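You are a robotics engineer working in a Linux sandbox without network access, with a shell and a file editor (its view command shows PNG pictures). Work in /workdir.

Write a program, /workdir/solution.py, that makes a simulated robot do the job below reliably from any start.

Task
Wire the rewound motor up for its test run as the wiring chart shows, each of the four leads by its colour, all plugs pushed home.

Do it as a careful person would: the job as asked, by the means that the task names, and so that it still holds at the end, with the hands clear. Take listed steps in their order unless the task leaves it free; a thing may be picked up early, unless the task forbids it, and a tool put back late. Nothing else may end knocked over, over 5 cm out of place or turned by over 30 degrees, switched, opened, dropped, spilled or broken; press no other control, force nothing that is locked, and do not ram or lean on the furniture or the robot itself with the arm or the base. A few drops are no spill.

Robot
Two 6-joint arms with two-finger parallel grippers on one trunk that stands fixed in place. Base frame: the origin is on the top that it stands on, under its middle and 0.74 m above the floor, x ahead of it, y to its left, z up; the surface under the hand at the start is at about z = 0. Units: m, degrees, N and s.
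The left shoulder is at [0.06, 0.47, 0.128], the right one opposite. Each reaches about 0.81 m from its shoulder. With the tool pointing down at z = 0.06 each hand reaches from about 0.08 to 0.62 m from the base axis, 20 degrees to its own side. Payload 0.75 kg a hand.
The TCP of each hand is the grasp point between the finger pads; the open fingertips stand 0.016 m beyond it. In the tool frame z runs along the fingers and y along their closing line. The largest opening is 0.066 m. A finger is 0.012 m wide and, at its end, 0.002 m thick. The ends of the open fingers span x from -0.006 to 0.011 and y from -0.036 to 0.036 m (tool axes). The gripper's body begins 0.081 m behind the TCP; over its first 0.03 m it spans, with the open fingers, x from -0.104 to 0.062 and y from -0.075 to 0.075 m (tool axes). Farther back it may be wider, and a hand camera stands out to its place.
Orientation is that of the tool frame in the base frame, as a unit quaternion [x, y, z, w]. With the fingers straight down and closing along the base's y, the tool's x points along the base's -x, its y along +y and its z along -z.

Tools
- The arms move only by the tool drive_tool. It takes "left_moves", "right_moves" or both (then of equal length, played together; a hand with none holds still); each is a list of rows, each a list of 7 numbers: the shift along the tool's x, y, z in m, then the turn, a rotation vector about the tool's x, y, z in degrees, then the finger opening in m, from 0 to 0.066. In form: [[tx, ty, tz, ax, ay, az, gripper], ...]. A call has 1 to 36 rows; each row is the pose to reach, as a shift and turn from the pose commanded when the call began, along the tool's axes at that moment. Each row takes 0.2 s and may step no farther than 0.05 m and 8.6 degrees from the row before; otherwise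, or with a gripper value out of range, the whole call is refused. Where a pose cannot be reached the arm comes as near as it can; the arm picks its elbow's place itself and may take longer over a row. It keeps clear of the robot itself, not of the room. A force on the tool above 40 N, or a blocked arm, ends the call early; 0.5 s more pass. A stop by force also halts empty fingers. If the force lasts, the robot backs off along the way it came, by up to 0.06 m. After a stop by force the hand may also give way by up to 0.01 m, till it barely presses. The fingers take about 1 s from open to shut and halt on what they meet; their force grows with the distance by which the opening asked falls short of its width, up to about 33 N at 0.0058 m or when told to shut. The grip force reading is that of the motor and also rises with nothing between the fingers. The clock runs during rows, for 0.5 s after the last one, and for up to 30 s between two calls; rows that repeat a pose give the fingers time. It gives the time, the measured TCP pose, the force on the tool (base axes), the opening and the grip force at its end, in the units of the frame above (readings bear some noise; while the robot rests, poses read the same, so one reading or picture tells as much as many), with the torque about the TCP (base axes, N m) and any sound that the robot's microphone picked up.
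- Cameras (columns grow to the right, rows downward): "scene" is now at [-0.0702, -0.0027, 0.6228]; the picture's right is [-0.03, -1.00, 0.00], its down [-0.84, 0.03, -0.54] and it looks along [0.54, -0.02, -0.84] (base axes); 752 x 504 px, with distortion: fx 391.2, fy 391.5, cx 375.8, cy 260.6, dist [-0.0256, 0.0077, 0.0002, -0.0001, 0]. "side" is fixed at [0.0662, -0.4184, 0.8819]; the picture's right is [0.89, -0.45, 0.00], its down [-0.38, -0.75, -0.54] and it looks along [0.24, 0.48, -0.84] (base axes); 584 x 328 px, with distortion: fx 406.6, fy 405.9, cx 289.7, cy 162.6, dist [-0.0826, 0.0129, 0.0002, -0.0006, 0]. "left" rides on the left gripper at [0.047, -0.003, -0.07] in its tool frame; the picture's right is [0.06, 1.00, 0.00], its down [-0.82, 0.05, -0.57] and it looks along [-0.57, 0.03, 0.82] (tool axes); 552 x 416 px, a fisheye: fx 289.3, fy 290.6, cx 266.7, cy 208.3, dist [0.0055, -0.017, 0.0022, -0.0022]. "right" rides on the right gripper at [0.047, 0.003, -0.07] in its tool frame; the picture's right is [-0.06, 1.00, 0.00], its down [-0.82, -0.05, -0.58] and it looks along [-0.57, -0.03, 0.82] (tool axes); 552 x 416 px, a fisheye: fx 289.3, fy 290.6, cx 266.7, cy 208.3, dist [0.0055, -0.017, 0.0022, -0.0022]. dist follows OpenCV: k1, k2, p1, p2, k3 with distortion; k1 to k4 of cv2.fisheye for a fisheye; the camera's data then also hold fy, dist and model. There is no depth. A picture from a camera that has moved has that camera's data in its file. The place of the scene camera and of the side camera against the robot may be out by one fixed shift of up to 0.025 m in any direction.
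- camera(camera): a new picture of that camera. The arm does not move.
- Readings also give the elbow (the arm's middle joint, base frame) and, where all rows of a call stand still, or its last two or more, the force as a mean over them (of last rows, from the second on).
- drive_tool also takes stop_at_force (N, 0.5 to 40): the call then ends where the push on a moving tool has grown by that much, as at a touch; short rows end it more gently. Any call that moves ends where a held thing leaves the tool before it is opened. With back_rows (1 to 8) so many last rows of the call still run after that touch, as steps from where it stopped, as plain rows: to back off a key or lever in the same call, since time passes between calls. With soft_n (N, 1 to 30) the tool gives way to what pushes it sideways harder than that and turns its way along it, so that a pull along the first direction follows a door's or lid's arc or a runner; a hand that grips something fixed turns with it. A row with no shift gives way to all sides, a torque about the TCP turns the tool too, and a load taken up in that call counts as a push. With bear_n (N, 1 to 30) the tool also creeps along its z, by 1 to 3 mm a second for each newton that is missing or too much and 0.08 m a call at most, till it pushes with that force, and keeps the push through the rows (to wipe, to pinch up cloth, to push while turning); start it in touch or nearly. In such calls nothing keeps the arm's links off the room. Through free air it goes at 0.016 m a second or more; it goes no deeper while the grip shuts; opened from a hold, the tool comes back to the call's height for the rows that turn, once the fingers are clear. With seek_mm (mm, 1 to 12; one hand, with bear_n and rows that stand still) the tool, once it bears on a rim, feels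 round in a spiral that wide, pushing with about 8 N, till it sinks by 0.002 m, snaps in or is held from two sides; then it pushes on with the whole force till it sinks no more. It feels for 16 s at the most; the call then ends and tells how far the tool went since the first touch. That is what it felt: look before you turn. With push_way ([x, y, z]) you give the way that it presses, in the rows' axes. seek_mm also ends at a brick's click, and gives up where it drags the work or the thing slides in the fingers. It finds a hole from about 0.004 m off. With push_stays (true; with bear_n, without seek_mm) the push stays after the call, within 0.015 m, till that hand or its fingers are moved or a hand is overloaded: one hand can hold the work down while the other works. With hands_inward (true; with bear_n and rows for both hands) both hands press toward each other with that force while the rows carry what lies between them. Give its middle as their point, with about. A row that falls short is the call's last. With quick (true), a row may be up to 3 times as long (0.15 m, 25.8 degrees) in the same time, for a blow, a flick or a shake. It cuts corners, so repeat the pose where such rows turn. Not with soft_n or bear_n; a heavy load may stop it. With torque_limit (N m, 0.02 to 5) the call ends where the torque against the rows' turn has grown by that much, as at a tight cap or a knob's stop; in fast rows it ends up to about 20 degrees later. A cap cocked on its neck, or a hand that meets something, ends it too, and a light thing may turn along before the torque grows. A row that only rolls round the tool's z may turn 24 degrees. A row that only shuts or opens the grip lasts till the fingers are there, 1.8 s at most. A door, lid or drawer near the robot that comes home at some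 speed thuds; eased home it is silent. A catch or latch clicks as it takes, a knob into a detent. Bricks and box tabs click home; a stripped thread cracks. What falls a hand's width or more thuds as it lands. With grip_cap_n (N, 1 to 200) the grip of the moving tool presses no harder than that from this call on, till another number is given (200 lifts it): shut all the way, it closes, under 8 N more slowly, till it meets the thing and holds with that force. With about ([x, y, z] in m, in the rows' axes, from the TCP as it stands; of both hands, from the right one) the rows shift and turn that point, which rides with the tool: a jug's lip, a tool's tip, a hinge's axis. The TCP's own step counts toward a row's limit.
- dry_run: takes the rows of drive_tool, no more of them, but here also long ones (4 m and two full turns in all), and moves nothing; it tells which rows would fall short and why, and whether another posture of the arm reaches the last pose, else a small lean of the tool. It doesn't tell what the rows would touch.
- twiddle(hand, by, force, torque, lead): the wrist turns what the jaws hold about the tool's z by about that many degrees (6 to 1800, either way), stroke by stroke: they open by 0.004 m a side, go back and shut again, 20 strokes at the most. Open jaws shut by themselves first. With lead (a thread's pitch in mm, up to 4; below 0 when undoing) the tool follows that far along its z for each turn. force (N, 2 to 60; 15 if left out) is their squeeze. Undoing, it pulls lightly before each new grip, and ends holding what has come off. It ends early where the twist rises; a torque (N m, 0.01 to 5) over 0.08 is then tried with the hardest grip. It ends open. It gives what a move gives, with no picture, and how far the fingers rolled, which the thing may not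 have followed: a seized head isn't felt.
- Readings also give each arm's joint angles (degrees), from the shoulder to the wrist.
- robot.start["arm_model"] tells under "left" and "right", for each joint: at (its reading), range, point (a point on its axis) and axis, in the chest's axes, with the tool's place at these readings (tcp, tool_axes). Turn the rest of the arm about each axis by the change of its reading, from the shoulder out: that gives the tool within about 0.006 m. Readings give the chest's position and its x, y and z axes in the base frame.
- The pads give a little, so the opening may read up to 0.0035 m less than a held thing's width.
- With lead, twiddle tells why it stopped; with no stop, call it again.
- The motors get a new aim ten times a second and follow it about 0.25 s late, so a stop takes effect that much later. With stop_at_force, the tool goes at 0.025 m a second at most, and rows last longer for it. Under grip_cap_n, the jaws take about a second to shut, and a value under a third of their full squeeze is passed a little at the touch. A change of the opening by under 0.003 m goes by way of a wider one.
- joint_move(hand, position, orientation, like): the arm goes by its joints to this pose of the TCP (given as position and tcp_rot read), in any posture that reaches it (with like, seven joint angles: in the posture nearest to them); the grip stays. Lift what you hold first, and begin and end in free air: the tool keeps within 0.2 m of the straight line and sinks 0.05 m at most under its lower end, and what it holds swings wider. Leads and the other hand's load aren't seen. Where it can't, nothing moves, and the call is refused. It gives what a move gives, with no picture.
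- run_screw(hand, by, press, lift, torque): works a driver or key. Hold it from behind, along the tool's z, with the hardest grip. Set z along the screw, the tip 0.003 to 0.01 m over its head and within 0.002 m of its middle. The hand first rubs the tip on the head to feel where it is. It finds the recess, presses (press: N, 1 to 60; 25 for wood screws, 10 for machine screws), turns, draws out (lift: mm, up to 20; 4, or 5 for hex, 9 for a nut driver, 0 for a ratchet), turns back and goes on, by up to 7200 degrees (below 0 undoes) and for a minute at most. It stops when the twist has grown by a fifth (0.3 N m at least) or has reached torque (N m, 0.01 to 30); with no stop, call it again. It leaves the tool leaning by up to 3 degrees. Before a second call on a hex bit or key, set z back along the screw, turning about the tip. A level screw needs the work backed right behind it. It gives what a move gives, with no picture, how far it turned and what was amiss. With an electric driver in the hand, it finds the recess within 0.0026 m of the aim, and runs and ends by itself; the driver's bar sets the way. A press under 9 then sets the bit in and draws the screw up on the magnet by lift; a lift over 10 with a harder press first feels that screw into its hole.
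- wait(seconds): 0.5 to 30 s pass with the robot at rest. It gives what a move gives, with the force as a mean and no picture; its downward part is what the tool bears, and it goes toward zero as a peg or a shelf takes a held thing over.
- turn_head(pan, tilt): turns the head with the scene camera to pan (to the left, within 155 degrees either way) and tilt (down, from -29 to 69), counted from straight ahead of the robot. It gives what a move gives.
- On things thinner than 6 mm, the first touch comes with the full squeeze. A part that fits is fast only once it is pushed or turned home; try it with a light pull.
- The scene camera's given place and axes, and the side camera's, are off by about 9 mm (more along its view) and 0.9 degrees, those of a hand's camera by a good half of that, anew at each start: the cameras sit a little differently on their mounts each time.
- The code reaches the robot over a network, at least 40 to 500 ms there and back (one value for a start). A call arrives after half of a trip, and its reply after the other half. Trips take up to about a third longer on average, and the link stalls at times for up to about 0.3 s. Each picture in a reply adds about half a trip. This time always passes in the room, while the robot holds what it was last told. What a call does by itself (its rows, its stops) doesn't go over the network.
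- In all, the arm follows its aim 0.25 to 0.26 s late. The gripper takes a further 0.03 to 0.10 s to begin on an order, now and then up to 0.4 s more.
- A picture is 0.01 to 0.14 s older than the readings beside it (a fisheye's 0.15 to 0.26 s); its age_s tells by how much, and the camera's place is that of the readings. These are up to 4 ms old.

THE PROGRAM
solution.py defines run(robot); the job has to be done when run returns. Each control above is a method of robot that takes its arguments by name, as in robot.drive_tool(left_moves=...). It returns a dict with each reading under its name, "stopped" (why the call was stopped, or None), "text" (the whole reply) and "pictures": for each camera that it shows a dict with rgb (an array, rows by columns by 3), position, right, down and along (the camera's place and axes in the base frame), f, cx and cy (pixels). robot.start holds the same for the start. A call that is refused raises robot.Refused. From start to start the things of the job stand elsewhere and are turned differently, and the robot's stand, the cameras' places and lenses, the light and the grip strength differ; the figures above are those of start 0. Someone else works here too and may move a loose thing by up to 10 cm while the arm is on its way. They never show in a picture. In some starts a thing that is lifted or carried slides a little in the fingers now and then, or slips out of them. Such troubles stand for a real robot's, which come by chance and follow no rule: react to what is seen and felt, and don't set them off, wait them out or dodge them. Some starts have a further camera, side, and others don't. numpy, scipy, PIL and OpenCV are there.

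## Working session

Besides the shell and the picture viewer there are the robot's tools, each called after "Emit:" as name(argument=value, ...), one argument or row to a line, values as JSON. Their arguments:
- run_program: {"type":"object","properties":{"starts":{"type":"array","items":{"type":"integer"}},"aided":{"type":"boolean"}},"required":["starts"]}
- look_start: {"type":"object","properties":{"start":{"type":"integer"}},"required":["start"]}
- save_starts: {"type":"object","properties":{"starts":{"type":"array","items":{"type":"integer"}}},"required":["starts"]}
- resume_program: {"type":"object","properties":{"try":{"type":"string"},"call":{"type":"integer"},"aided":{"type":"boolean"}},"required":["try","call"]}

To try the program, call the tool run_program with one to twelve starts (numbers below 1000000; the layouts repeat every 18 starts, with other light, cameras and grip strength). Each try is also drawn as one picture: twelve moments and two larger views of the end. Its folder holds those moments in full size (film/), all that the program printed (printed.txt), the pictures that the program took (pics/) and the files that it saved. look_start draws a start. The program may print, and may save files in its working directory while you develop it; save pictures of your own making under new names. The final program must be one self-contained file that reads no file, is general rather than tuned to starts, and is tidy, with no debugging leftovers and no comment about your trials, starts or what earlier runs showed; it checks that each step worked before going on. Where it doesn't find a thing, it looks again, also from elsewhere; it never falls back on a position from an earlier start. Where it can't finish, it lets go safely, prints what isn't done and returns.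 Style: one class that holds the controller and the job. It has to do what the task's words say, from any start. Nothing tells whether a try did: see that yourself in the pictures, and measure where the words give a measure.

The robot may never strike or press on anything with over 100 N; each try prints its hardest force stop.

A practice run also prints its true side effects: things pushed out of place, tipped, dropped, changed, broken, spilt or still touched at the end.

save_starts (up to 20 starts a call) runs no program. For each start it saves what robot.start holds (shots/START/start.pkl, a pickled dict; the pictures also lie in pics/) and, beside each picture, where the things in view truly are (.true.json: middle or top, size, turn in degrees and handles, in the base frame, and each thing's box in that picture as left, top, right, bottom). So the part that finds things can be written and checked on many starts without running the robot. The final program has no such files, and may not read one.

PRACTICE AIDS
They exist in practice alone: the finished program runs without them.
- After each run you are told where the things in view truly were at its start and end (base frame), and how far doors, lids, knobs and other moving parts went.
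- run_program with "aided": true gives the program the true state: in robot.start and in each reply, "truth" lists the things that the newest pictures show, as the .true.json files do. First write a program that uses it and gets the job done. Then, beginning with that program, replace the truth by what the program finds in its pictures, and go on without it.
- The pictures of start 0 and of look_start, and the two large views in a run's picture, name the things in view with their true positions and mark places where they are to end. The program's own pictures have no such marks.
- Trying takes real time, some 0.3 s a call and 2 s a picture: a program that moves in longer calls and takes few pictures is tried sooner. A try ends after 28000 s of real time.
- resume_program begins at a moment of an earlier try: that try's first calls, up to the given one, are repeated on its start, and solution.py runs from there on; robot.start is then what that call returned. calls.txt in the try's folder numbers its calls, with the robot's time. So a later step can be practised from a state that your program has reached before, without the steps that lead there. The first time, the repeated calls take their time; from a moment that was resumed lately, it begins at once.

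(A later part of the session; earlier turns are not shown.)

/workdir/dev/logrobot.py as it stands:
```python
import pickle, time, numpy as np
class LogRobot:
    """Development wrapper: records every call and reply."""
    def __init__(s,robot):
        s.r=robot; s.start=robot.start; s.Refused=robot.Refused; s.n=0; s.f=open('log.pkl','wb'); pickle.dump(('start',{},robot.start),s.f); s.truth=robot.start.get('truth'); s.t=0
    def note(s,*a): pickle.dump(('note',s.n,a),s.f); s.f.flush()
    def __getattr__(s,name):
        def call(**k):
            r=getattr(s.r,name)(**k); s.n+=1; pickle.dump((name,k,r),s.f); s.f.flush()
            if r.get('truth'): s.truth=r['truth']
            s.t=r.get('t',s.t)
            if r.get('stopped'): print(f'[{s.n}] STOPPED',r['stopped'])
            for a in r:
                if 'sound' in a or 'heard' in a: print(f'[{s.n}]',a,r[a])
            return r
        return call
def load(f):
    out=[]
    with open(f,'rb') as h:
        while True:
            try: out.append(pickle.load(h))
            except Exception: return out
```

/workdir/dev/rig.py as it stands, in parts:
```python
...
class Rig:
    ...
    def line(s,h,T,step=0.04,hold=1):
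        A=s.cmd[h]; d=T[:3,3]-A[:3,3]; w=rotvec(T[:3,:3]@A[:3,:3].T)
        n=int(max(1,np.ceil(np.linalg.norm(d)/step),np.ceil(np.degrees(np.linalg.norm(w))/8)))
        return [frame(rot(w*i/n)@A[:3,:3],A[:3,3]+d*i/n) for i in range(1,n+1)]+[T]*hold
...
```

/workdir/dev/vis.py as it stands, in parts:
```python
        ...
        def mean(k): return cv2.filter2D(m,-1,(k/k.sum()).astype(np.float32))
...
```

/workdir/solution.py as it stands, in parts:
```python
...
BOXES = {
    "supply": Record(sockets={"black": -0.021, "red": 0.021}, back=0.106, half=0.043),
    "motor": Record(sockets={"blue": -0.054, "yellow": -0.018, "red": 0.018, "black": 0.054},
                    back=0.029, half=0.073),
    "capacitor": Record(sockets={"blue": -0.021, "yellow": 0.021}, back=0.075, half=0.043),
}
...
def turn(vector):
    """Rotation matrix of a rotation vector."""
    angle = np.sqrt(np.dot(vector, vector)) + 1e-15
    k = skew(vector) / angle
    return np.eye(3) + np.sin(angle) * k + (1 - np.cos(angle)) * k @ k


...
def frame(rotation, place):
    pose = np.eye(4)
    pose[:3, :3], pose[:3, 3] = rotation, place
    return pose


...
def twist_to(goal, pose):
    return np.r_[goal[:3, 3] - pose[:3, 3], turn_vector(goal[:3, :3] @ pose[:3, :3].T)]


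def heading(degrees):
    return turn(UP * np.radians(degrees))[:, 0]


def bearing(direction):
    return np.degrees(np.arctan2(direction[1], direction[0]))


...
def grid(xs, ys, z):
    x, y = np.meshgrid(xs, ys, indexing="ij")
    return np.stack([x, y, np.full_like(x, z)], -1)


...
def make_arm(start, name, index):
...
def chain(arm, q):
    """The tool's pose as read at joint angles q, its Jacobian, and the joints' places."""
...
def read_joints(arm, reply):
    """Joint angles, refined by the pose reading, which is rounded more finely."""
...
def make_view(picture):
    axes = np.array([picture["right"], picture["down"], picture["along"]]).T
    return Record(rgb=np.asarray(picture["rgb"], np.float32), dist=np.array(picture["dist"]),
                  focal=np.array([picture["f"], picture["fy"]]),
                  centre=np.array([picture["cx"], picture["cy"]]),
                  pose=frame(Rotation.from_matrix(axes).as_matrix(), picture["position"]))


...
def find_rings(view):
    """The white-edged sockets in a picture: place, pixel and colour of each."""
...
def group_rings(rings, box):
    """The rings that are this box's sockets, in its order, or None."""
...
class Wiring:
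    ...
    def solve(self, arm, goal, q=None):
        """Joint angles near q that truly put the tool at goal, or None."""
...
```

View /workdir/v/m3.png

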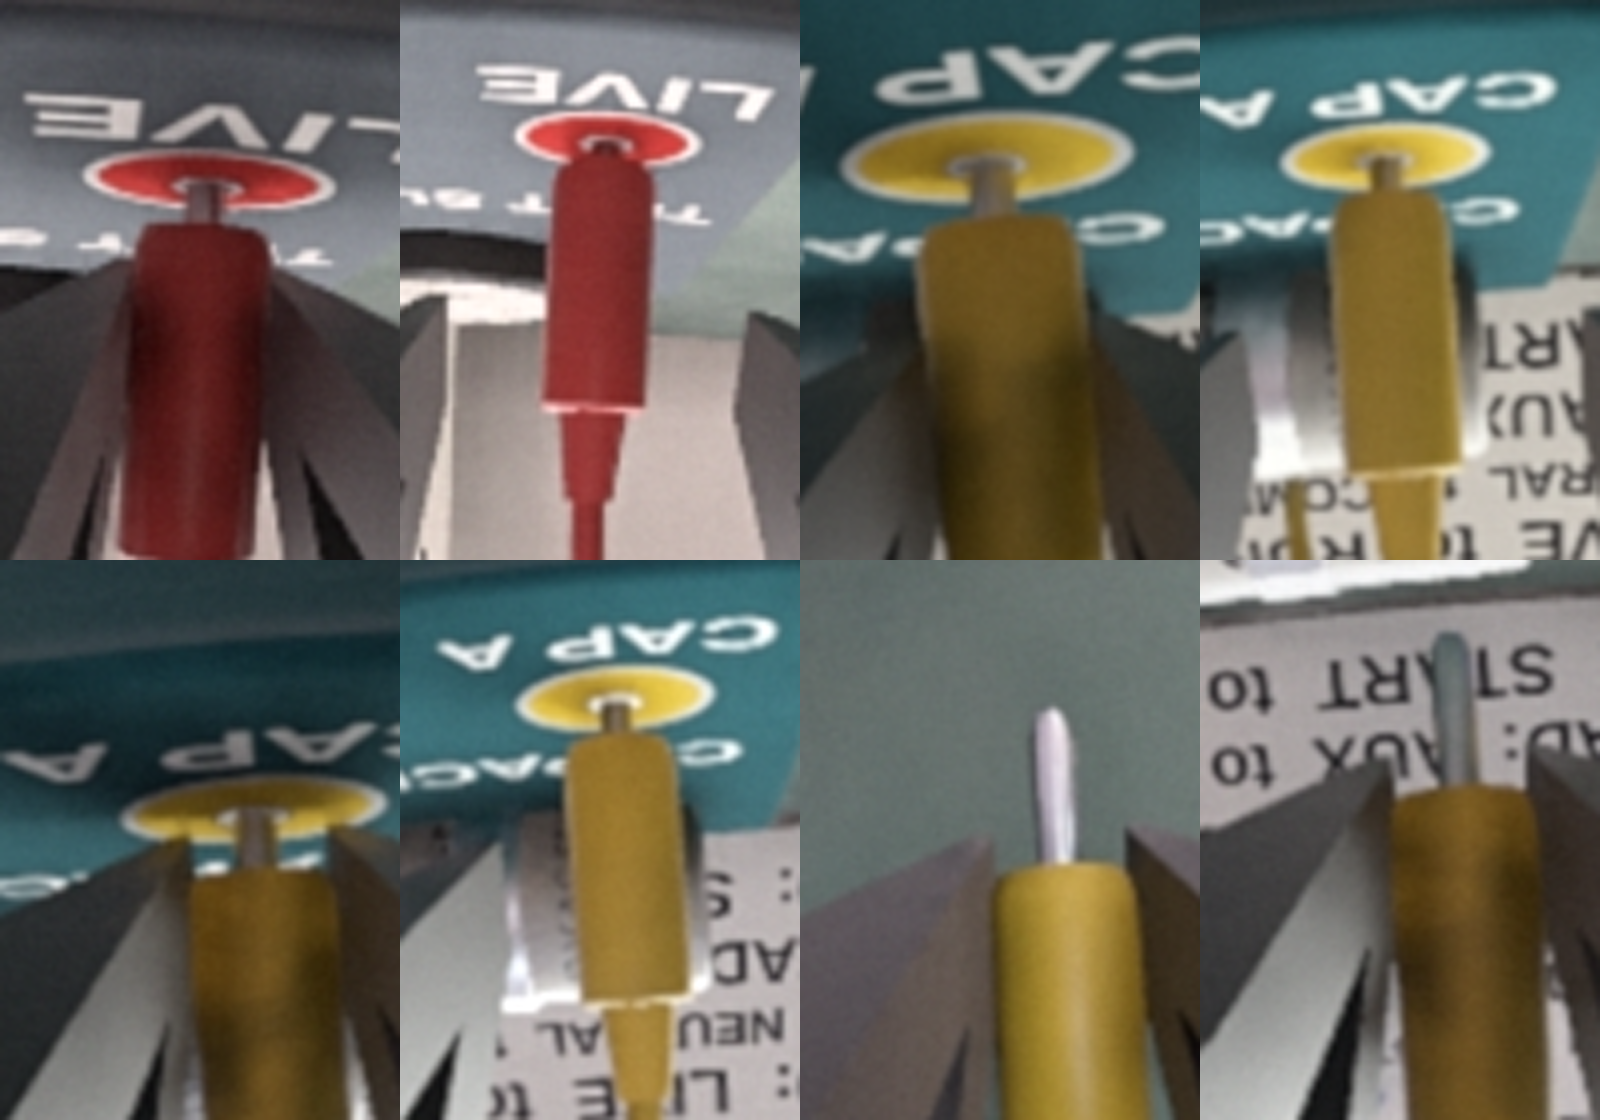

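```bash
cd /workdir && cat > dev/t11.py <<'E'
import sys; sys.path.insert(0,'dev'); sys.path.insert(0,'.')
from logrobot import load
from solution import *
np.set_printoptions(precision=2,suppress=True,linewidth=200)
def ik(arm,goal,q):
    q=q.copy()
    for _ in range(30):
        p,J,_=chain(arm,q); q+=np.linalg.solve(J.T@J+1e-7*np.eye(6),J.T@twist_to(goal,p))
    return q
for run_ in ('006_start5','006_start17'):
    L=load(f'runs/{run_}/log.pkl'); st=L[0][2]
    for i,name in enumerate(('left','right')):
        arm=make_arm(st,name,i); D=[];T=[]
        for n,k,r in L[1:]:
            if n!='drive_tool': continue
            if name+'_moves' in k:
                row=np.array(k[name+'_moves'][-1]); arm.ordered=arm.ordered@frame(turn(np.radians(row[3:6])),row[:3])
            q=read_joints(arm,r)
            if r['stopped']: 
                if name+'_moves' in k: break
            if name+'_moves' not in k: continue
            o=ik(arm,arm.ordered,q); J=chain(arm,q)[1]
            D.append(o-q); T.append(-J.T@np.r_[r[name+'_force'],r[name+'_torque']])
        D=np.array(D);T=np.array(T); print(run_,name,len(D))
        for j in range(6):
            A=np.c_[D[:,j],np.ones(len(D))]; x=np.linalg.lstsq(A,T[:,j],rcond=None)[0]; print('  j',j,'kp',x,'res',np.std(T[:,j]-A@x),'range deg',np.degrees([D[:,j].min(),D[:,j].max()]),'tau',T[:,j].min().round(2),T[:,j].max().round(2))
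        if name=='right':
            for d,t in list(zip(D,T))[-15:-3]: print(np.degrees(d),t)
E
python3 dev/t11.py
```

```text
006_start5 left 14
  j 0 kp [5.39 0.15] res 0.5185675268413508 range deg [-0.51  0.25] tau -0.66 1.4
  j 1 kp [39.41  0.55] res 1.3651399755395264 range deg [-1.27  1.28] tau -1.26 4.71
  j 2 kp [156.76  -0.31] res 0.7792156328789149 range deg [-0.99  0.94] tau -2.91 3.51
  j 3 kp [17.14 -0.07] res 0.20166464318088032 range deg [-0.4  0.4] tau -0.47 0.39
  j 4 kp [ 3.4  -0.45] res 0.9604396701193492 range deg [-0.83  0.46] tau -1.91 1.16
  j 5 kp [ 0.88 -0.01] res 0.016866509447070563 range deg [-0.6   0.17] tau -0.04 0.02
006_start5 right 34
  j 0 kp [-8.23 -0.08] res 0.346778681482038 range deg [-0.28  0.54] tau -0.87 0.6
  j 1 kp [94.59  1.57] res 1.4200707845823077 range deg [-2.22  1.81] tau -1.62 7.47
  j 2 kp [119.22  -0.03] res 0.8324254745587732 range deg [-1.11  0.89] tau -2.33 2.9
  j 3 kp [33.36  0.34] res 0.3756349283897676 range deg [-1.06  0.76] tau -0.6 1.23
  j 4 kp [88.43 -0.2 ] res 0.9313401138053392 range deg [-1.35  0.74] tau -3.37 1.6
  j 5 kp [ 7.35 -0.01] res 0.05532744799948352 range deg [-0.5   1.24] tau -0.05 0.24
[ 0.22  0.39  0.69 -0.43 -0.18  0.02] [-0.03  0.98  1.03  0.42 -0.17 -0.02]
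[-0.06  0.38  0.46 -0.    0.07 -0.15] [-0.59  1.06  1.18  0.4  -0.01 -0.02]
[ 0.04  0.5  -0.6  -0.04  0.13  0.38] [ 0.56  0.77 -1.57 -0.54 -1.29  0.05]
[ 0.4   0.39  0.46 -0.26 -0.08  0.17] [-0.15  1.58  0.3   0.15 -0.77  0.1 ]
[ 0.34  0.62  0.65 -0.47 -0.2   0.51] [-0.43  2.48  1.1   0.43 -0.81  0.04]
[ 0.44  0.53  0.71 -0.51 -0.26  0.58] [-0.49  2.02  1.15  0.44 -0.58 -0.  ]
[ 0.41  0.82  0.79 -0.44 -0.5   0.96] [-0.16  3.27  0.95  0.46 -1.32  0.11]
[ 0.36  1.04  0.85 -0.14 -0.75  1.23] [ 0.06  5.33  1.27  0.79 -2.21  0.2 ]
[ 0.15  1.44  0.8   0.22 -1.01  1.24] [-0.16  6.29  1.52  0.92 -2.74  0.22]
[ 0.08  1.81  0.71  0.66 -1.25  1.14] [-0.27  6.87  1.59  0.99 -3.11  0.24]
[ 0.26  1.72  0.77  0.76 -1.35  0.89] [ 0.05  7.47  1.96  1.2  -3.37  0.22]
[ 0.22  0.67  0.69  0.64 -0.14  0.48] [ 0.55  3.61  2.32  1.23 -1.19  0.07]
006_start17 left 9
  j 0 kp [19.47 -0.11] res 0.2685265474793781 range deg [-0.23  0.22] tau -0.54 0.38
  j 1 kp [66.62  0.28] res 1.4544095896126255 range deg [-1.05  1.66] tau -0.77 5.57
  j 2 kp [234.39  -0.38] res 0.3816758352052886 range deg [-0.35  0.62] tau -2.37 2.48
  j 3 kp [42.44 -0.03] res 0.26023184288041346 range deg [-0.41  0.44] tau -0.84 0.3
  j 4 kp [-22.95  -0.42] res 0.9733532774675188 range deg [-0.93  0.34] tau -1.71 1.04
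  j 5 kp [17.31  0.  ] res 0.04489395833470781 range deg [-0.21  1.18] tau -0.04 0.39
006_start17 right 38
  j 0 kp [-6.86 -0.02] res 0.4482075651290102 range deg [-0.53  0.36] tau -1.07 1.05
  j 1 kp [49.73  1.  ] res 0.9920103935024397 range deg [-2.24  1.09] tau -1.23 3.55
  j 2 kp [92.42 -0.16] res 1.0398584155278288 range deg [-0.64  1.1 ] tau -2.38 3.39
  j 3 kp [25.94  0.23] res 0.34571586377079866 range deg [-0.99  0.46] tau -0.69 1.1
  j 4 kp [74.62 -0.19] res 0.702915069228981 range deg [-0.73  0.84] tau -1.85 1.51
  j 5 kp [ 3.46 -0.01] res 0.027070774649106268 range deg [-0.62  0.81] tau -0.06 0.09
[ 0.17 -2.01  1.1  -0.47  0.11  0.02] [-0.67 -0.43  1.01  0.23  1.02 -0.01]
[ 0.08 -0.93  0.96 -0.31  0.2  -0.05] [-0.38 -0.04  0.93  0.41  0.48  0.02]
[-0.18 -2.1   0.95 -0.24 -0.15 -0.19] [-1.07 -0.74  1.24  0.26  1.08 -0.03]
[ 0.22 -0.14  0.93 -0.31 -0.06 -0.14] [-0.23  0.45  0.45  0.2  -0.12  0.01]
[ 0.18 -0.02  0.9  -0.4  -0.    0.18] [ 0.29  0.7   0.43  0.33 -0.35 -0.02]
[ 0.17  0.04  0.89 -0.52  0.07  0.21] [ 0.21  0.59  0.67  0.33 -0.15 -0.01]
[-0.01  0.17  0.67 -0.28  0.33  0.19] [-0.59  0.56  0.86  0.24  0.09 -0.02]
[-0.06 -0.11  0.19 -0.49  0.33  0.39] [ 0.62 -0.15 -1.7  -0.69 -0.68 -0.03]
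[ 0.09  0.12  1.   -0.31 -0.37  0.34] [ 0.16  2.02  0.83  0.46 -0.89  0.01]
[ 0.24  0.29  1.04 -0.52 -0.5   0.64] [ 0.15  2.61  1.    0.59 -1.12  0.04]
[ 0.16  0.56  1.1  -0.57 -0.73  0.81] [ 0.27  3.55  0.72  0.6  -1.85  0.09]
[0.   0.41 1.1  0.46 0.01 0.15] [-0.96  2.97  2.48  1.1  -0.42  0.04]
```

```bash
cd /workdir && cat > dev/exp2.py <<'E'

import sys; sys.path.insert(0,'/workdir/dev')
from logrobot import LogRobot, load
np.set_printoptions(precision=1,suppress=True,linewidth=200)
def run(robot):
    robot=LogRobot(robot)
    def tr(c='red'): return [(t['centre'],t['yaw'],t['tilt'],t['foot_top_z']) for t in robot.truth if t['name']==c+' test plug' and t['tilt']<45]
    R=Rotation.from_quat([0.003, 0.877, 0.011, 0.48]).as_matrix()
    way=(R.T@[0,0,-1.0])
    def show(r): print([l for l in r['text'].split('\n') if not l.startswith(('right','chest','left_joint','left_elbow','left joints'))])
    for f in (6,10,14,20,28):
        r=robot.drive_tool(left_moves=[[0]*7]*12,bear_n=f,push_way=way.tolist()); print(f); show(r); robot.camera(camera='left'); print(tr())
    for i in range(6):
        r=robot.drive_tool(left_moves=[[*(-0.004*way),0,0,0,0]]); print('pull',r['left_position'],r['left_force']); robot.camera(camera='left'); print(tr())
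    r=robot.drive_tool(left_moves=[[0]*7]*6,bear_n=20,seek_mm=3,push_way=way.tolist()); show(r); robot.camera(camera='left'); print(tr())
E
cat src/a_head.py src/b_plugs.py src/c_locate.py src/d_motion.py dev/exp2.py > solution.py
```

```text
(no output)
```

Emit:
resume_program(
  try="006_start5",
  call=44,
  aided=true,
)

```text
start 5: the program ran to its end; ended at 66 s after 24 calls; force stops 2, the hardest at 40 N; side effects: tw red lead b is still touched; picture: runs/007_start5/film.png
truly, at the start (base frame, m): red test lead middle [0.281, 0.315, 0.003]; red test plug middle [0.173, 0.325, 0.006], turned -84.0 degrees; red test plug middle [0.177, 0.283, 0.006], turned -84.0 degrees; black test lead middle [0.327, 0.423, 0.003]; black test plug middle [0.218, 0.424, 0.006], turned -80.0 degrees; black test plug middle [0.226, 0.383, 0.006], turned -80.0 degrees; yellow test lead middle [0.402, -0.435, 0.003]; yellow test plug middle [0.328, -0.356, 0.006], turned -126.0 degrees; yellow test plug middle [0.303, -0.389, 0.006], turned -126.0 degrees; blue test lead middle [0.334, -0.204, 0.003]; blue test plug middle [0.224, -0.198, 0.006], turned -74.0 degrees; blue test plug middle [0.236, -0.238, 0.006], turned -74.0 degrees; wiring chart middle [0.614, -0.029, 0.133], turned -90.0 degrees
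truly, at the end (base frame, m): red test lead middle [0.324, 0.27, 0.043]; red test plug middle [0.204, 0.322, 0.006], turned -104.0 degrees; red test plug middle [0.286, 0.211, 0.053], turned -93.0 degrees; black test lead middle [0.327, 0.423, 0.003]; black test plug middle [0.218, 0.424, 0.006], turned -80.0 degrees; black test plug middle [0.226, 0.383, 0.006], turned -80.0 degrees; yellow test lead middle [0.402, -0.435, 0.003]; yellow test plug middle [0.328, -0.356, 0.006], turned -126.0 degrees; yellow test plug middle [0.303, -0.389, 0.006], turned -126.0 degrees; blue test lead middle [0.334, -0.204, 0.003]; blue test plug middle [0.224, -0.198, 0.006], turned -74.0 degrees; blue test plug middle [0.236, -0.238, 0.006], turned -74.0 degrees; slot insulator middle [0.231, 0.556, 0.028], turned 0.0 degrees; knurled lock nut middle [0.315, 0.58, 0.007], turned -90.0 degrees; slot insulator middle [0.231, 0.59, 0.028], turned 0.0 degrees; wiring chart middle [0.614, -0.029, 0.133], turned -90.0 degrees
heard: snap', 'stops so far: 1, the hardest at 40 N']
[([0.286, 0.211, 0.052], -86.0, 3, [0.026, 0.079])]
20
['t: 51.4', 'left_position: [0.2873, 0.2158, 0.0603]', 'left_tcp_rot: [-0.002, 0.877, 0.015, 0.48]', 'left_force: [-6.1, 4.4, 22.5]', 'left_mean force: [-7.21, 5.98, 22.98]', 'left_torque: [0.17, 0.03, 0.05]', 'left_grip_width: 0.0105', 'left_gripper_force: 19.4', 'stops so far: 1, the hardest at 40 N']
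[([0.286, 0.211, 0.052], -86.0, 3, [0.026, 0.078])]
[9] STOPPED stopped in row 5 (left hand): the force on the tool passed its limit at 40 N (the readings are from after the stop); the commanded pose is now the measured one
28
['t: 53.2', 'left_position: [0.2871, 0.2157, 0.0602]', 'left_tcp_rot: [-0.002, 0.875, 0.013, 0.483]', 'left_force: [-0.4, 1.0, 0.1]', 'left_mean force: [-10.61, 9.43, 28.7]', 'left_torque: [-0.01, 0.04, -0.08]', 'left_grip_width: 0.0105', 'left_gripper_force: 19.5', 'stops so far: 2, the hardest at 40 N', 'stopped in row 5 (left hand): the force on the tool passed its limit at 40 N (the readings are from after the stop); the commanded pose is now the measured one']
[([0.286, 0.211, 0.052], -86.0, 3, [0.026, 0.078])]
pull [0.287, 0.2157, 0.0602] [1.2, -3.3, -5.0]
[([0.286, 0.211, 0.052], -86.0, 3, [0.026, 0.078])]
pull [0.2865, 0.2159, 0.0604] [5.6, -7.6, -9.8]
[([0.286, 0.211, 0.052], -87.0, 2, [0.026, 0.078])]
pull [0.2858, 0.2161, 0.0624] [4.5, -7.6, -13.9]
[([0.285, 0.211, 0.054], -89.0, 1, [0.028, 0.08])]
pull [0.2852, 0.2164, 0.0665] [3.0, -3.8, -9.4]
[([0.284, 0.212, 0.059], -90.0, 2, [0.033, 0.086])]
[19] heard pop
pull [0.2852, 0.2172, 0.0731] [0.4, -0.9, -5.0]
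[([0.284, 0.213, 0.065], -90.0, 2, [0.039, 0.091])]
pull [0.2851, 0.219, 0.0761] [0.2, 1.5, -4.7]
[([0.284, 0.214, 0.068], -90.0, 2, [0.042, 0.094])]
[23] STOPPED stopped in row 6 (left hand): it sank and bears again, or is held from two sides; the commanded pose is now the measured one
[23] heard snap
['t: 65.8', 'left_position: [0.2867, 0.2157, 0.0604]', 'left_tcp_rot: [-0.007, 0.869, 0.012, 0.495]', 'left_force: [0.5, 1.0, 0.8]', 'left_mean force: [-1.49, 2.56, 9.41]', 'left_torque: [0.05, 0.05, -0.11]', 'left_grip_width: 0.0109', 'left_gripper_force: 20.1', 'the left tool went since the first touch: [-0.0004, 0.0011, -0.0133]', 'heard: snap', 'stops so far: 2, the hardest at 40 N', 'stopped in row 6 (left hand): it sank and bears again, or is held from two sides; the commanded pose is now the measured one']
[([0.286, 0.211, 0.053], -93.0, 2, [0.026, 0.079])]
```

```bash
cd /workdir && head -12 runs/007_start5/printed.txt | cut -c1-420; ls runs/007_start5/pics; python3 - <<'E'
import cv2,numpy as np,glob
ims=[]
fs=sorted(glob.glob('/workdir/runs/007_start5/pics/*left.png'))[-12:]
for f in fs:
    c=(280,150)
    im=cv2.imread(f); ims.append(cv2.resize(im[c[1]-50:c[1]+50,c[0]-45:c[0]+45],None,fx=3,fy=3,interpolation=cv2.INTER_CUBIC))
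cv2.imwrite('/workdir/v/m3.png',np.vstack([np.hstack(ims[:6]),np.hstack(ims[6:])]))
E
```

```text
6
['t: 42.0', 'left_position: [0.2864, 0.2159, 0.0691]', 'left_tcp_rot: [-0.001, 0.88, 0.018, 0.474]', 'left_force: [-2.9, -0.3, 10.2]', 'left_mean force: [-1.37, -0.88, 7.09]', 'left_torque: [0.05, -0.08, 0.09]', 'left_grip_width: 0.0105', 'left_gripper_force: 19.6', 'stops so far: 1, the hardest at 40 N']
[([0.286, 0.211, 0.058], -88.0, 3, [0.031, 0.084])]
10
['t: 45.1', 'left_position: [0.2869, 0.216, 0.0669]', 'left_tcp_rot: [-0.002, 0.879, 0.017, 0.476]', 'left_force: [-2.6, -0.6, 12.4]', 'left_mean force: [-2.5, 0.57, 11.51]', 'left_torque: [0.1, -0.12, 0.12]', 'left_grip_width: 0.0105', 'left_gripper_force: 20.2', 'stops so far: 1, the hardest at 40 N']
[([0.286, 0.211, 0.057], -86.0, 3, [0.03, 0.083])]
[5] heard snap
14
['t: 48.3', 'left_position: [0.2869, 0.216, 0.0623]', 'left_tcp_rot: [-0.003, 0.878, 0.016, 0.478]', 'left_force: [-5.4, 3.1, 17.9]', 'left_mean force: [-4.95, 2.29, 15.67]', 'left_torque: [0.08, -0.02, 0.09]', 'left_grip_width: 0.0107', 'left_gripper_force: 20.1', 'heard: snap', 'stops so far: 1, the hardest at 40 N']
[([0.286, 0.211, 0.052], -86.0, 3, [0.026, 0.079])]
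20
['t: 51.4', 'left_position: [0.2873, 0.2158, 0.0603]', 'left_tcp_rot: [-0.002, 0.877, 0.015, 0.48]', 'left_force: [-6.1, 4.4, 22.5]', 'left_mean force: [-7.21, 5.98, 22.98]', 'left_torque: [0.17, 0.03, 0.05]', 'left_grip_width: 0.0105', 'left_gripper_force: 19.4', 'stops so far: 1, the hardest at 40 N']
051_left.json
051_left.png
054_left.json
054_left.png
056_left.json
056_left.png
059_left.json
059_left.png
061_left.json
061_left.png
063_left.json
063_left.png
066_left.json
066_left.png
068_left.json
068_left.png
070_left.json
070_left.png
072_left.json
072_left.png
074_left.json
074_left.png
076_left.json
076_left.png
079_left.json
079_left.png
```

View /workdir/v/m3.png

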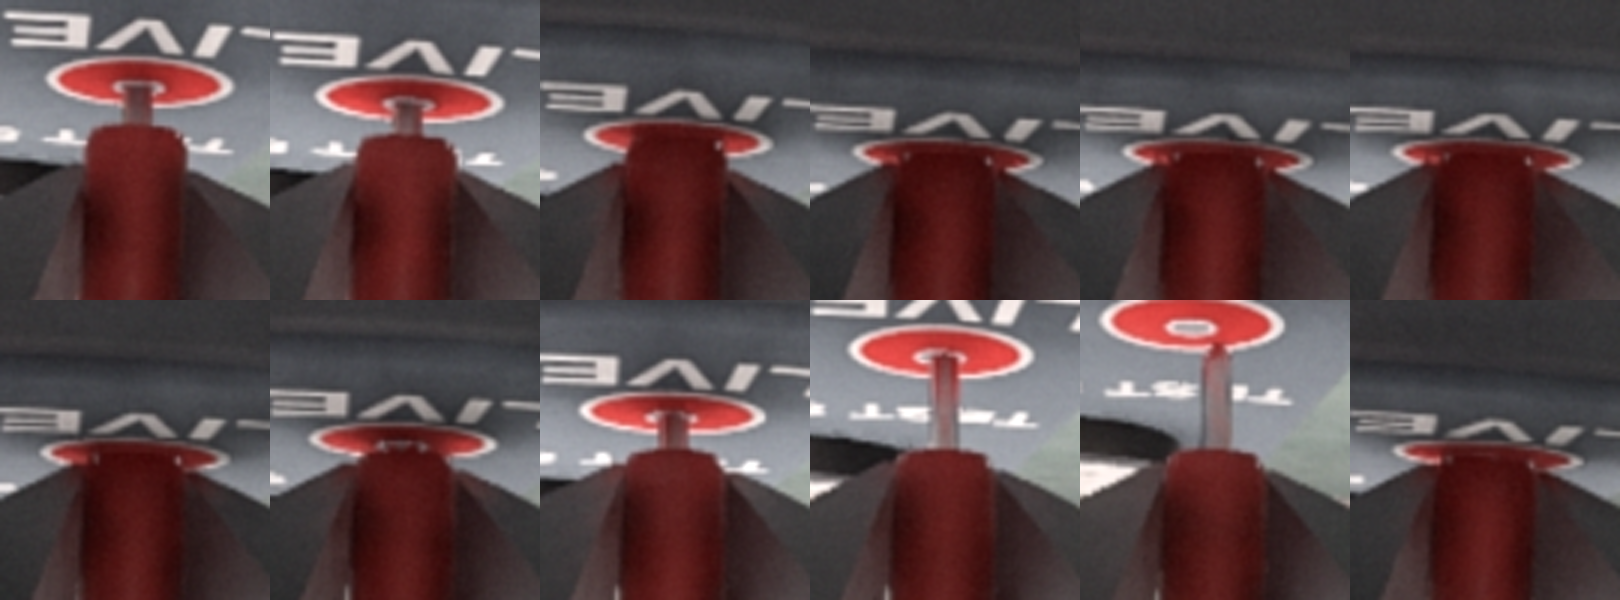

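```bash
cd /workdir && ls v shots/1 shots/1/pics; cat > dev/t12.py <<'E'
import sys,pickle,json,glob; sys.path.insert(0,'dev'); sys.path.insert(0,'.')
from solution import *
ims=[]
for s in range(18):
    T={}
    for f in glob.glob(f'shots/{s}/**/*.true.json',recursive=True):
        j=json.load(open(f)); j=j if isinstance(j,list) else j.get('things',j)
        for t in j: T[(t['name'],tuple(t['centre']))]=t
    im=np.full((270,540,3),225,np.uint8); P=lambda p:(int(270-p[1]*500),int(280-p[0]*500))
    x=0.224 if s in(4,8,13,16) else 0.273
    for dx,y,b,h in((0,0.03,.029,.073),(.011,-.13,.075,.043),(.013,.19,.106,.043)):
        cv2.rectangle(im,P((x+dx-.034,y-h)),P((x+dx+b,y+h)),(120,120,120),-1)
    cv2.circle(im,P((x+.135,.03)),42,(150,170,170),-1)
    C=dict(red=(0,0,220),black=(0,0,0),yellow=(0,180,220),blue=(220,60,0))
    for (n,c),t in T.items():
        col=C.get(n.split()[0])
        if 'plug' in n:
            a=heading(t['yaw']-90); c=np.array(c); cv2.line(im,P(c+.009*a),P(c-.013*a),col,6); cv2.line(im,P(c+.026*a),P(c-.17*a),col,1)
            if t['tilt']!=90 or c[2]>0.0065: print(s,n,c,t['tilt'])
    cv2.putText(im,str(s),(5,20),0,.7,(0,0,0),2); cv2.rectangle(im,(0,0),(539,269),(0,0,0),1); ims.append(im)
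cv2.imwrite('v/lay.png',np.vstack([np.hstack(ims[i:i+3]) for i in range(0,18,3)]))
E
python3 dev/t12.py
```

```text
shots/1:
pics
start.pkl

shots/1/pics:
000_left.json
000_left.png
000_left.true.json
000_right.json
000_right.png
000_right.true.json
000_scene.json
000_scene.png
000_scene.true.json
000_side.json
000_side.png
000_side.true.json

v:
a.png
b.png
ba12.pkl
ba16.pkl
ba5.pkl
hand.png
m1.png
m2.png
m3.png
obs12.pkl
obs16.pkl
obs5.pkl
scene0.png
scene1.png
scene2.png
8 red test plug [0.3 0.3 0. ] 89
```

View /workdir/v/lay.png

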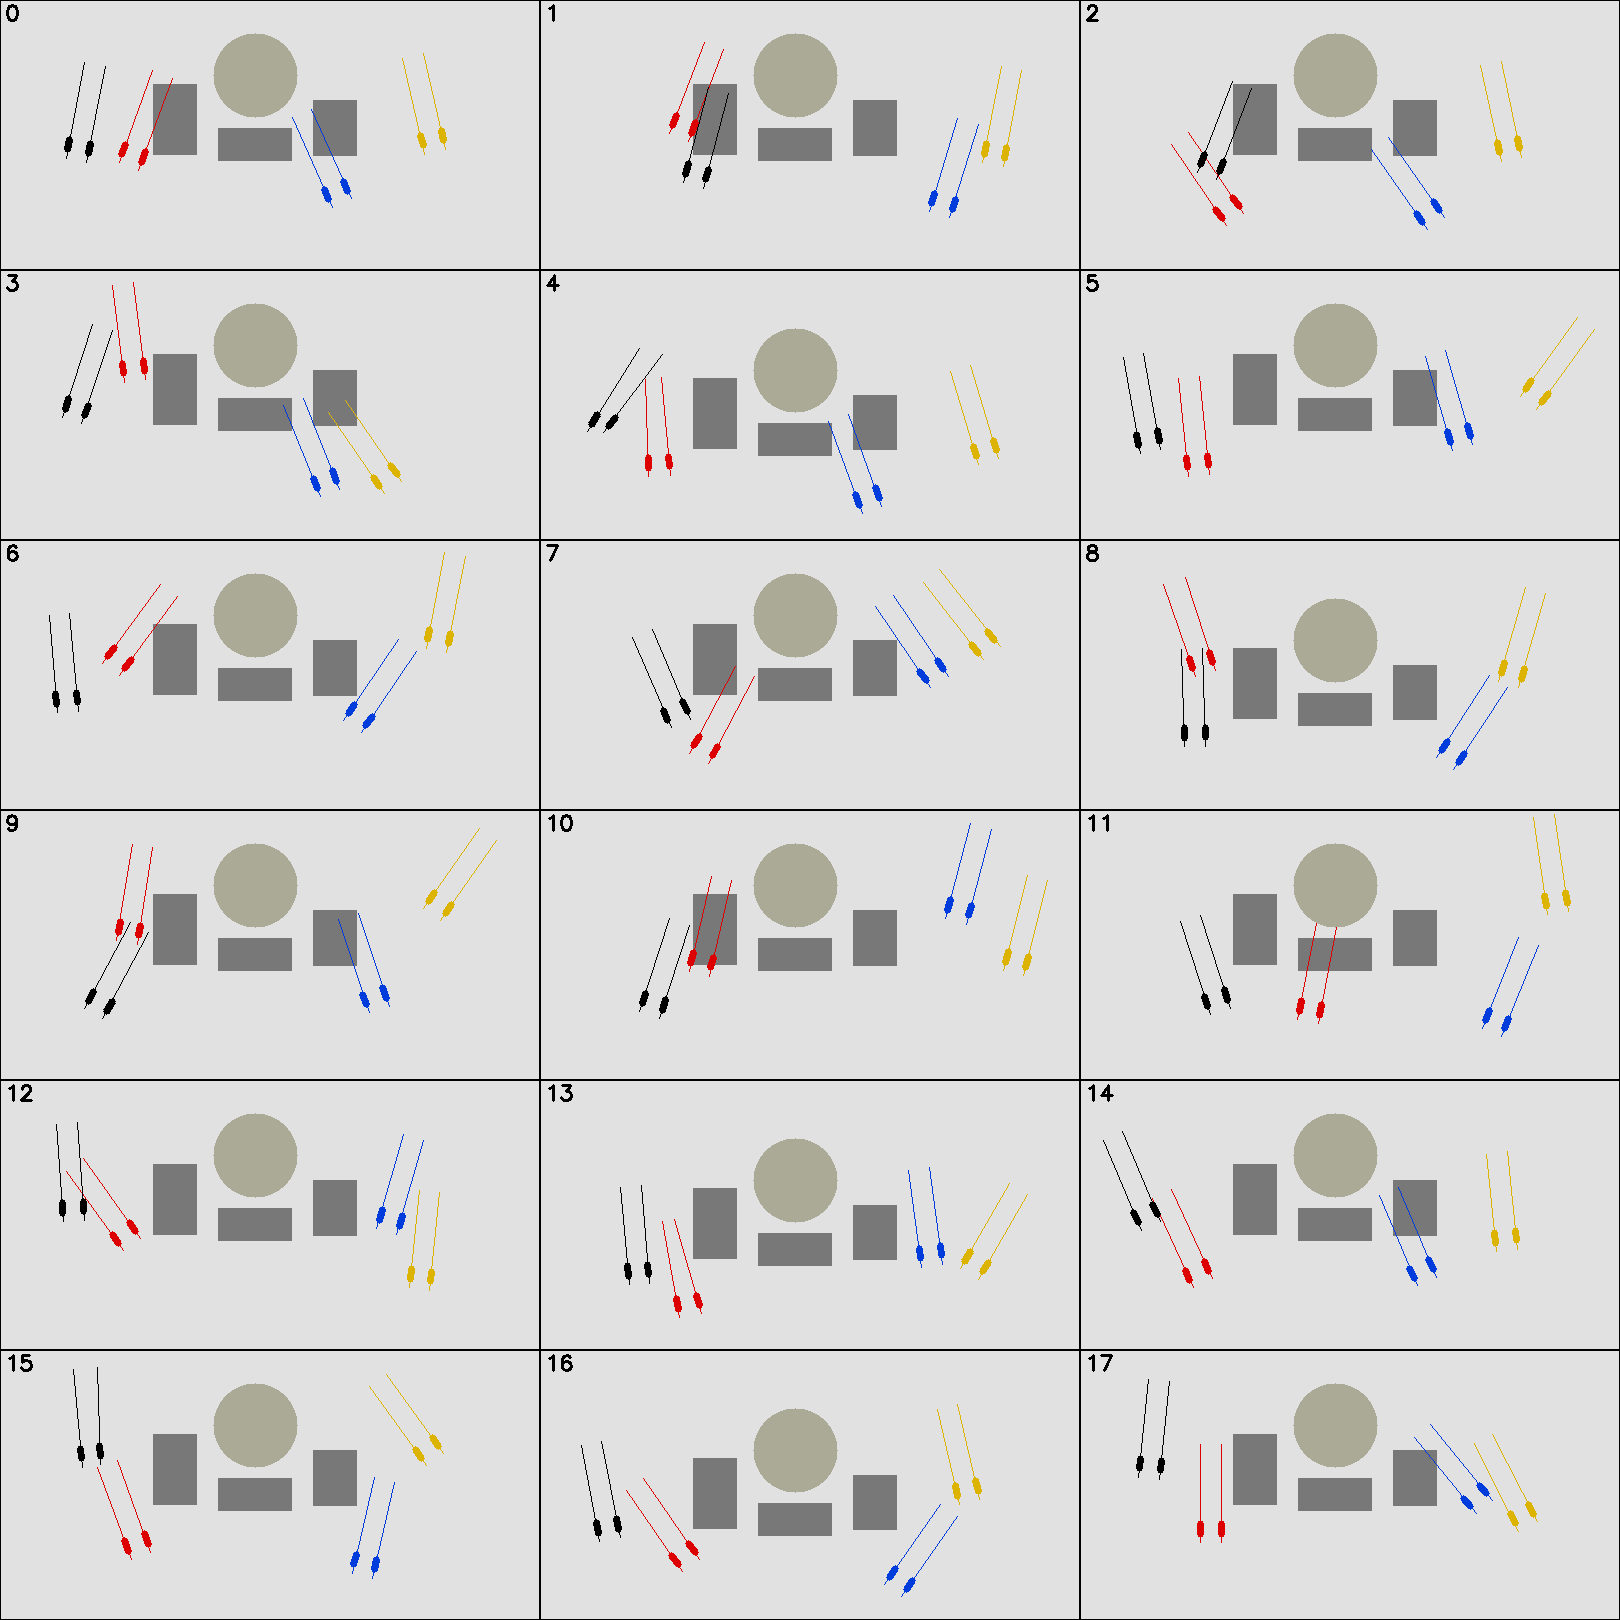

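```bash
cd /workdir && cat > dev/t13.py <<'E'
import sys,pickle,json,glob; sys.path.insert(0,'dev'); sys.path.insert(0,'.')
from solution import *
np.set_printoptions(precision=3,suppress=True,linewidth=200)
ims=[]
for s in range(18):
    st=pickle.load(open(f'shots/{s}/start.pkl','rb'))
    out=[]
    for n in('left','right'):
        v=make_view(st['pictures'][n]); R=find_rings(v)
        for b in BOXES:
            g=group_rings(R,BOXES[b])
            if g: out.append((n[0],b,np.mean([r.place[:2] for r in g],0).round(3).tolist(),round(bearing(g[-1].place-g[0].place)-90)))
    print(s,out)
    p=st['pictures'].get('side',st['pictures']['scene'])
    G=grid(np.arange(0.62,0.0,-0.002),np.arange(0.54,-0.54,-0.002),0.02)
    acc=np.zeros(G.shape);wt=np.zeros(G.shape[:2])+1e-6
    for n in ('scene','side'):
        if n not in st['pictures']: continue
        p=st['pictures'][n]; X=(G-p['position'])@np.array([p['right'],p['down'],p['along']]).T
        px=cv2.projectPoints(X.reshape(-1,3),np.zeros(3),np.zeros(3),np.array([[p['f'],0,p['cx']],[0,p['fy'],p['cy']],[0,0,1]]),np.array(p['dist']))[0].reshape(*G.shape[:2],2).astype(np.float32)
        im=cv2.remap(p['rgb'],px[...,0],px[...,1],1).astype(float); w=(im.sum(-1)>0)*(1+im.std(-1))**3; acc+=im*w[...,None]; wt+=w
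    im=(acc/wt[...,None]).astype(np.uint8)[...,::-1].copy(); cv2.putText(im,str(s),(5,20),0,.7,(0,255,255),2); ims.append(im)
cv2.imwrite('v/lay.png',np.vstack([np.hstack(ims[i:i+3]) for i in range(0,18,3)]))
E
python3 dev/t13.py
```

```text
0 [('l', 'supply', [0.277, 0.193], 3), ('l', 'motor', [0.273, 0.035], 3), ('r', 'supply', [0.275, 0.202], 1), ('r', 'motor', [0.265, 0.037], 1), ('r', 'capacitor', [0.278, -0.125], 1)]
1 [('l', 'capacitor', [0.274, -0.203], 2), ('r', 'supply', [0.328, 0.136], -7), ('r', 'motor', [0.294, -0.021], -7), ('r', 'capacitor', [0.285, -0.179], -7)]
2 [('l', 'supply', [0.279, 0.18], -2), ('l', 'motor', [0.259, 0.011], -2), ('l', 'capacitor', [0.265, -0.166], -2), ('r', 'motor', [0.268, 0.037], -1), ('r', 'capacitor', [0.277, -0.133], -1)]
3 [('l', 'supply', [0.278, 0.197], -1), ('l', 'motor', [0.262, 0.033], -1), ('l', 'capacitor', [0.27, -0.13], -1), ('r', 'supply', [0.286, 0.163], 1), ('r', 'motor', [0.275, 0.013], 0), ('r', 'capacitor', [0.287, -0.144], 1)]
4 []
5 [('l', 'supply', [0.284, 0.204], -1), ('l', 'motor', [0.269, 0.047], -1), ('l', 'capacitor', [0.278, -0.107], -1), ('r', 'supply', [0.298, 0.204], -2), ('r', 'motor', [0.281, 0.039], -1), ('r', 'capacitor', [0.289, -0.124], -1)]
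6 [('l', 'supply', [0.29, 0.192], 0), ('l', 'motor', [0.279, 0.036], 0), ('l', 'capacitor', [0.291, -0.118], 0), ('r', 'supply', [0.284, 0.202], 0), ('r', 'motor', [0.27, 0.041], 0), ('r', 'capacitor', [0.28, -0.117], 0)]
7 [('l', 'supply', [0.3, 0.188], -2), ('l', 'motor', [0.281, 0.032], -2), ('l', 'capacitor', [0.287, -0.121], -2), ('r', 'supply', [0.301, 0.145], 0), ('r', 'motor', [0.289, 0.005], 0), ('r', 'capacitor', [0.3, -0.144], 0)]
8 [('r', 'supply', [0.244, 0.176], -1)]
9 [('l', 'supply', [0.297, 0.206], 1), ('l', 'motor', [0.288, 0.05], 1), ('l', 'capacitor', [0.301, -0.097], 1), ('r', 'supply', [0.274, 0.181], 0), ('r', 'motor', [0.263, 0.021], 1), ('r', 'capacitor', [0.276, -0.139], 1)]
10 [('l', 'supply', [0.295, 0.135], 2), ('l', 'motor', [0.288, -0.018], 2), ('l', 'capacitor', [0.304, -0.169], 2), ('r', 'supply', [0.285, 0.111], 0), ('r', 'motor', [0.272, -0.039], 0), ('r', 'capacitor', [0.283, -0.193], 0)]
11 [('l', 'supply', [0.288, 0.078], 2), ('l', 'motor', [0.279, -0.085], 2), ('l', 'capacitor', [0.296, -0.251], 2), ('r', 'supply', [0.294, 0.07], 1), ('r', 'motor', [0.285, -0.083], 1), ('r', 'capacitor', [0.299, -0.24], 1)]
12 [('l', 'supply', [0.28, 0.208], -3), ('l', 'motor', [0.26, 0.048], -2), ('l', 'capacitor', [0.264, -0.108], -3), ('r', 'supply', [0.297, 0.178], -1), ('r', 'motor', [0.282, 0.024], -1), ('r', 'capacitor', [0.291, -0.132], -1)]
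13 [('l', 'supply', [0.245, 0.187], -3), ('l', 'capacitor', [0.227, -0.123], -3), ('r', 'supply', [0.249, 0.147], -2)]
14 [('l', 'supply', [0.289, 0.182], -3), ('l', 'motor', [0.269, 0.025], -3), ('l', 'capacitor', [0.272, -0.139], -3), ('r', 'supply', [0.265, 0.182], 1), ('r', 'capacitor', [0.271, -0.143], 1)]
15 [('l', 'supply', [0.278, 0.186], 2), ('l', 'motor', [0.27, 0.033], 2), ('l', 'capacitor', [0.286, -0.121], 2), ('r', 'supply', [0.283, 0.188], 1), ('r', 'motor', [0.273, 0.027], 1), ('r', 'capacitor', [0.287, -0.132], 1)]
16 [('l', 'capacitor', [0.248, -0.11], 4)]
17 [('l', 'supply', [0.262, 0.165], -1), ('l', 'motor', [0.246, -0.002], -1), ('r', 'supply', [0.248, 0.158], 3), ('r', 'motor', [0.244, 0.004], 3), ('r', 'capacitor', [0.263, -0.155], 3)]
```

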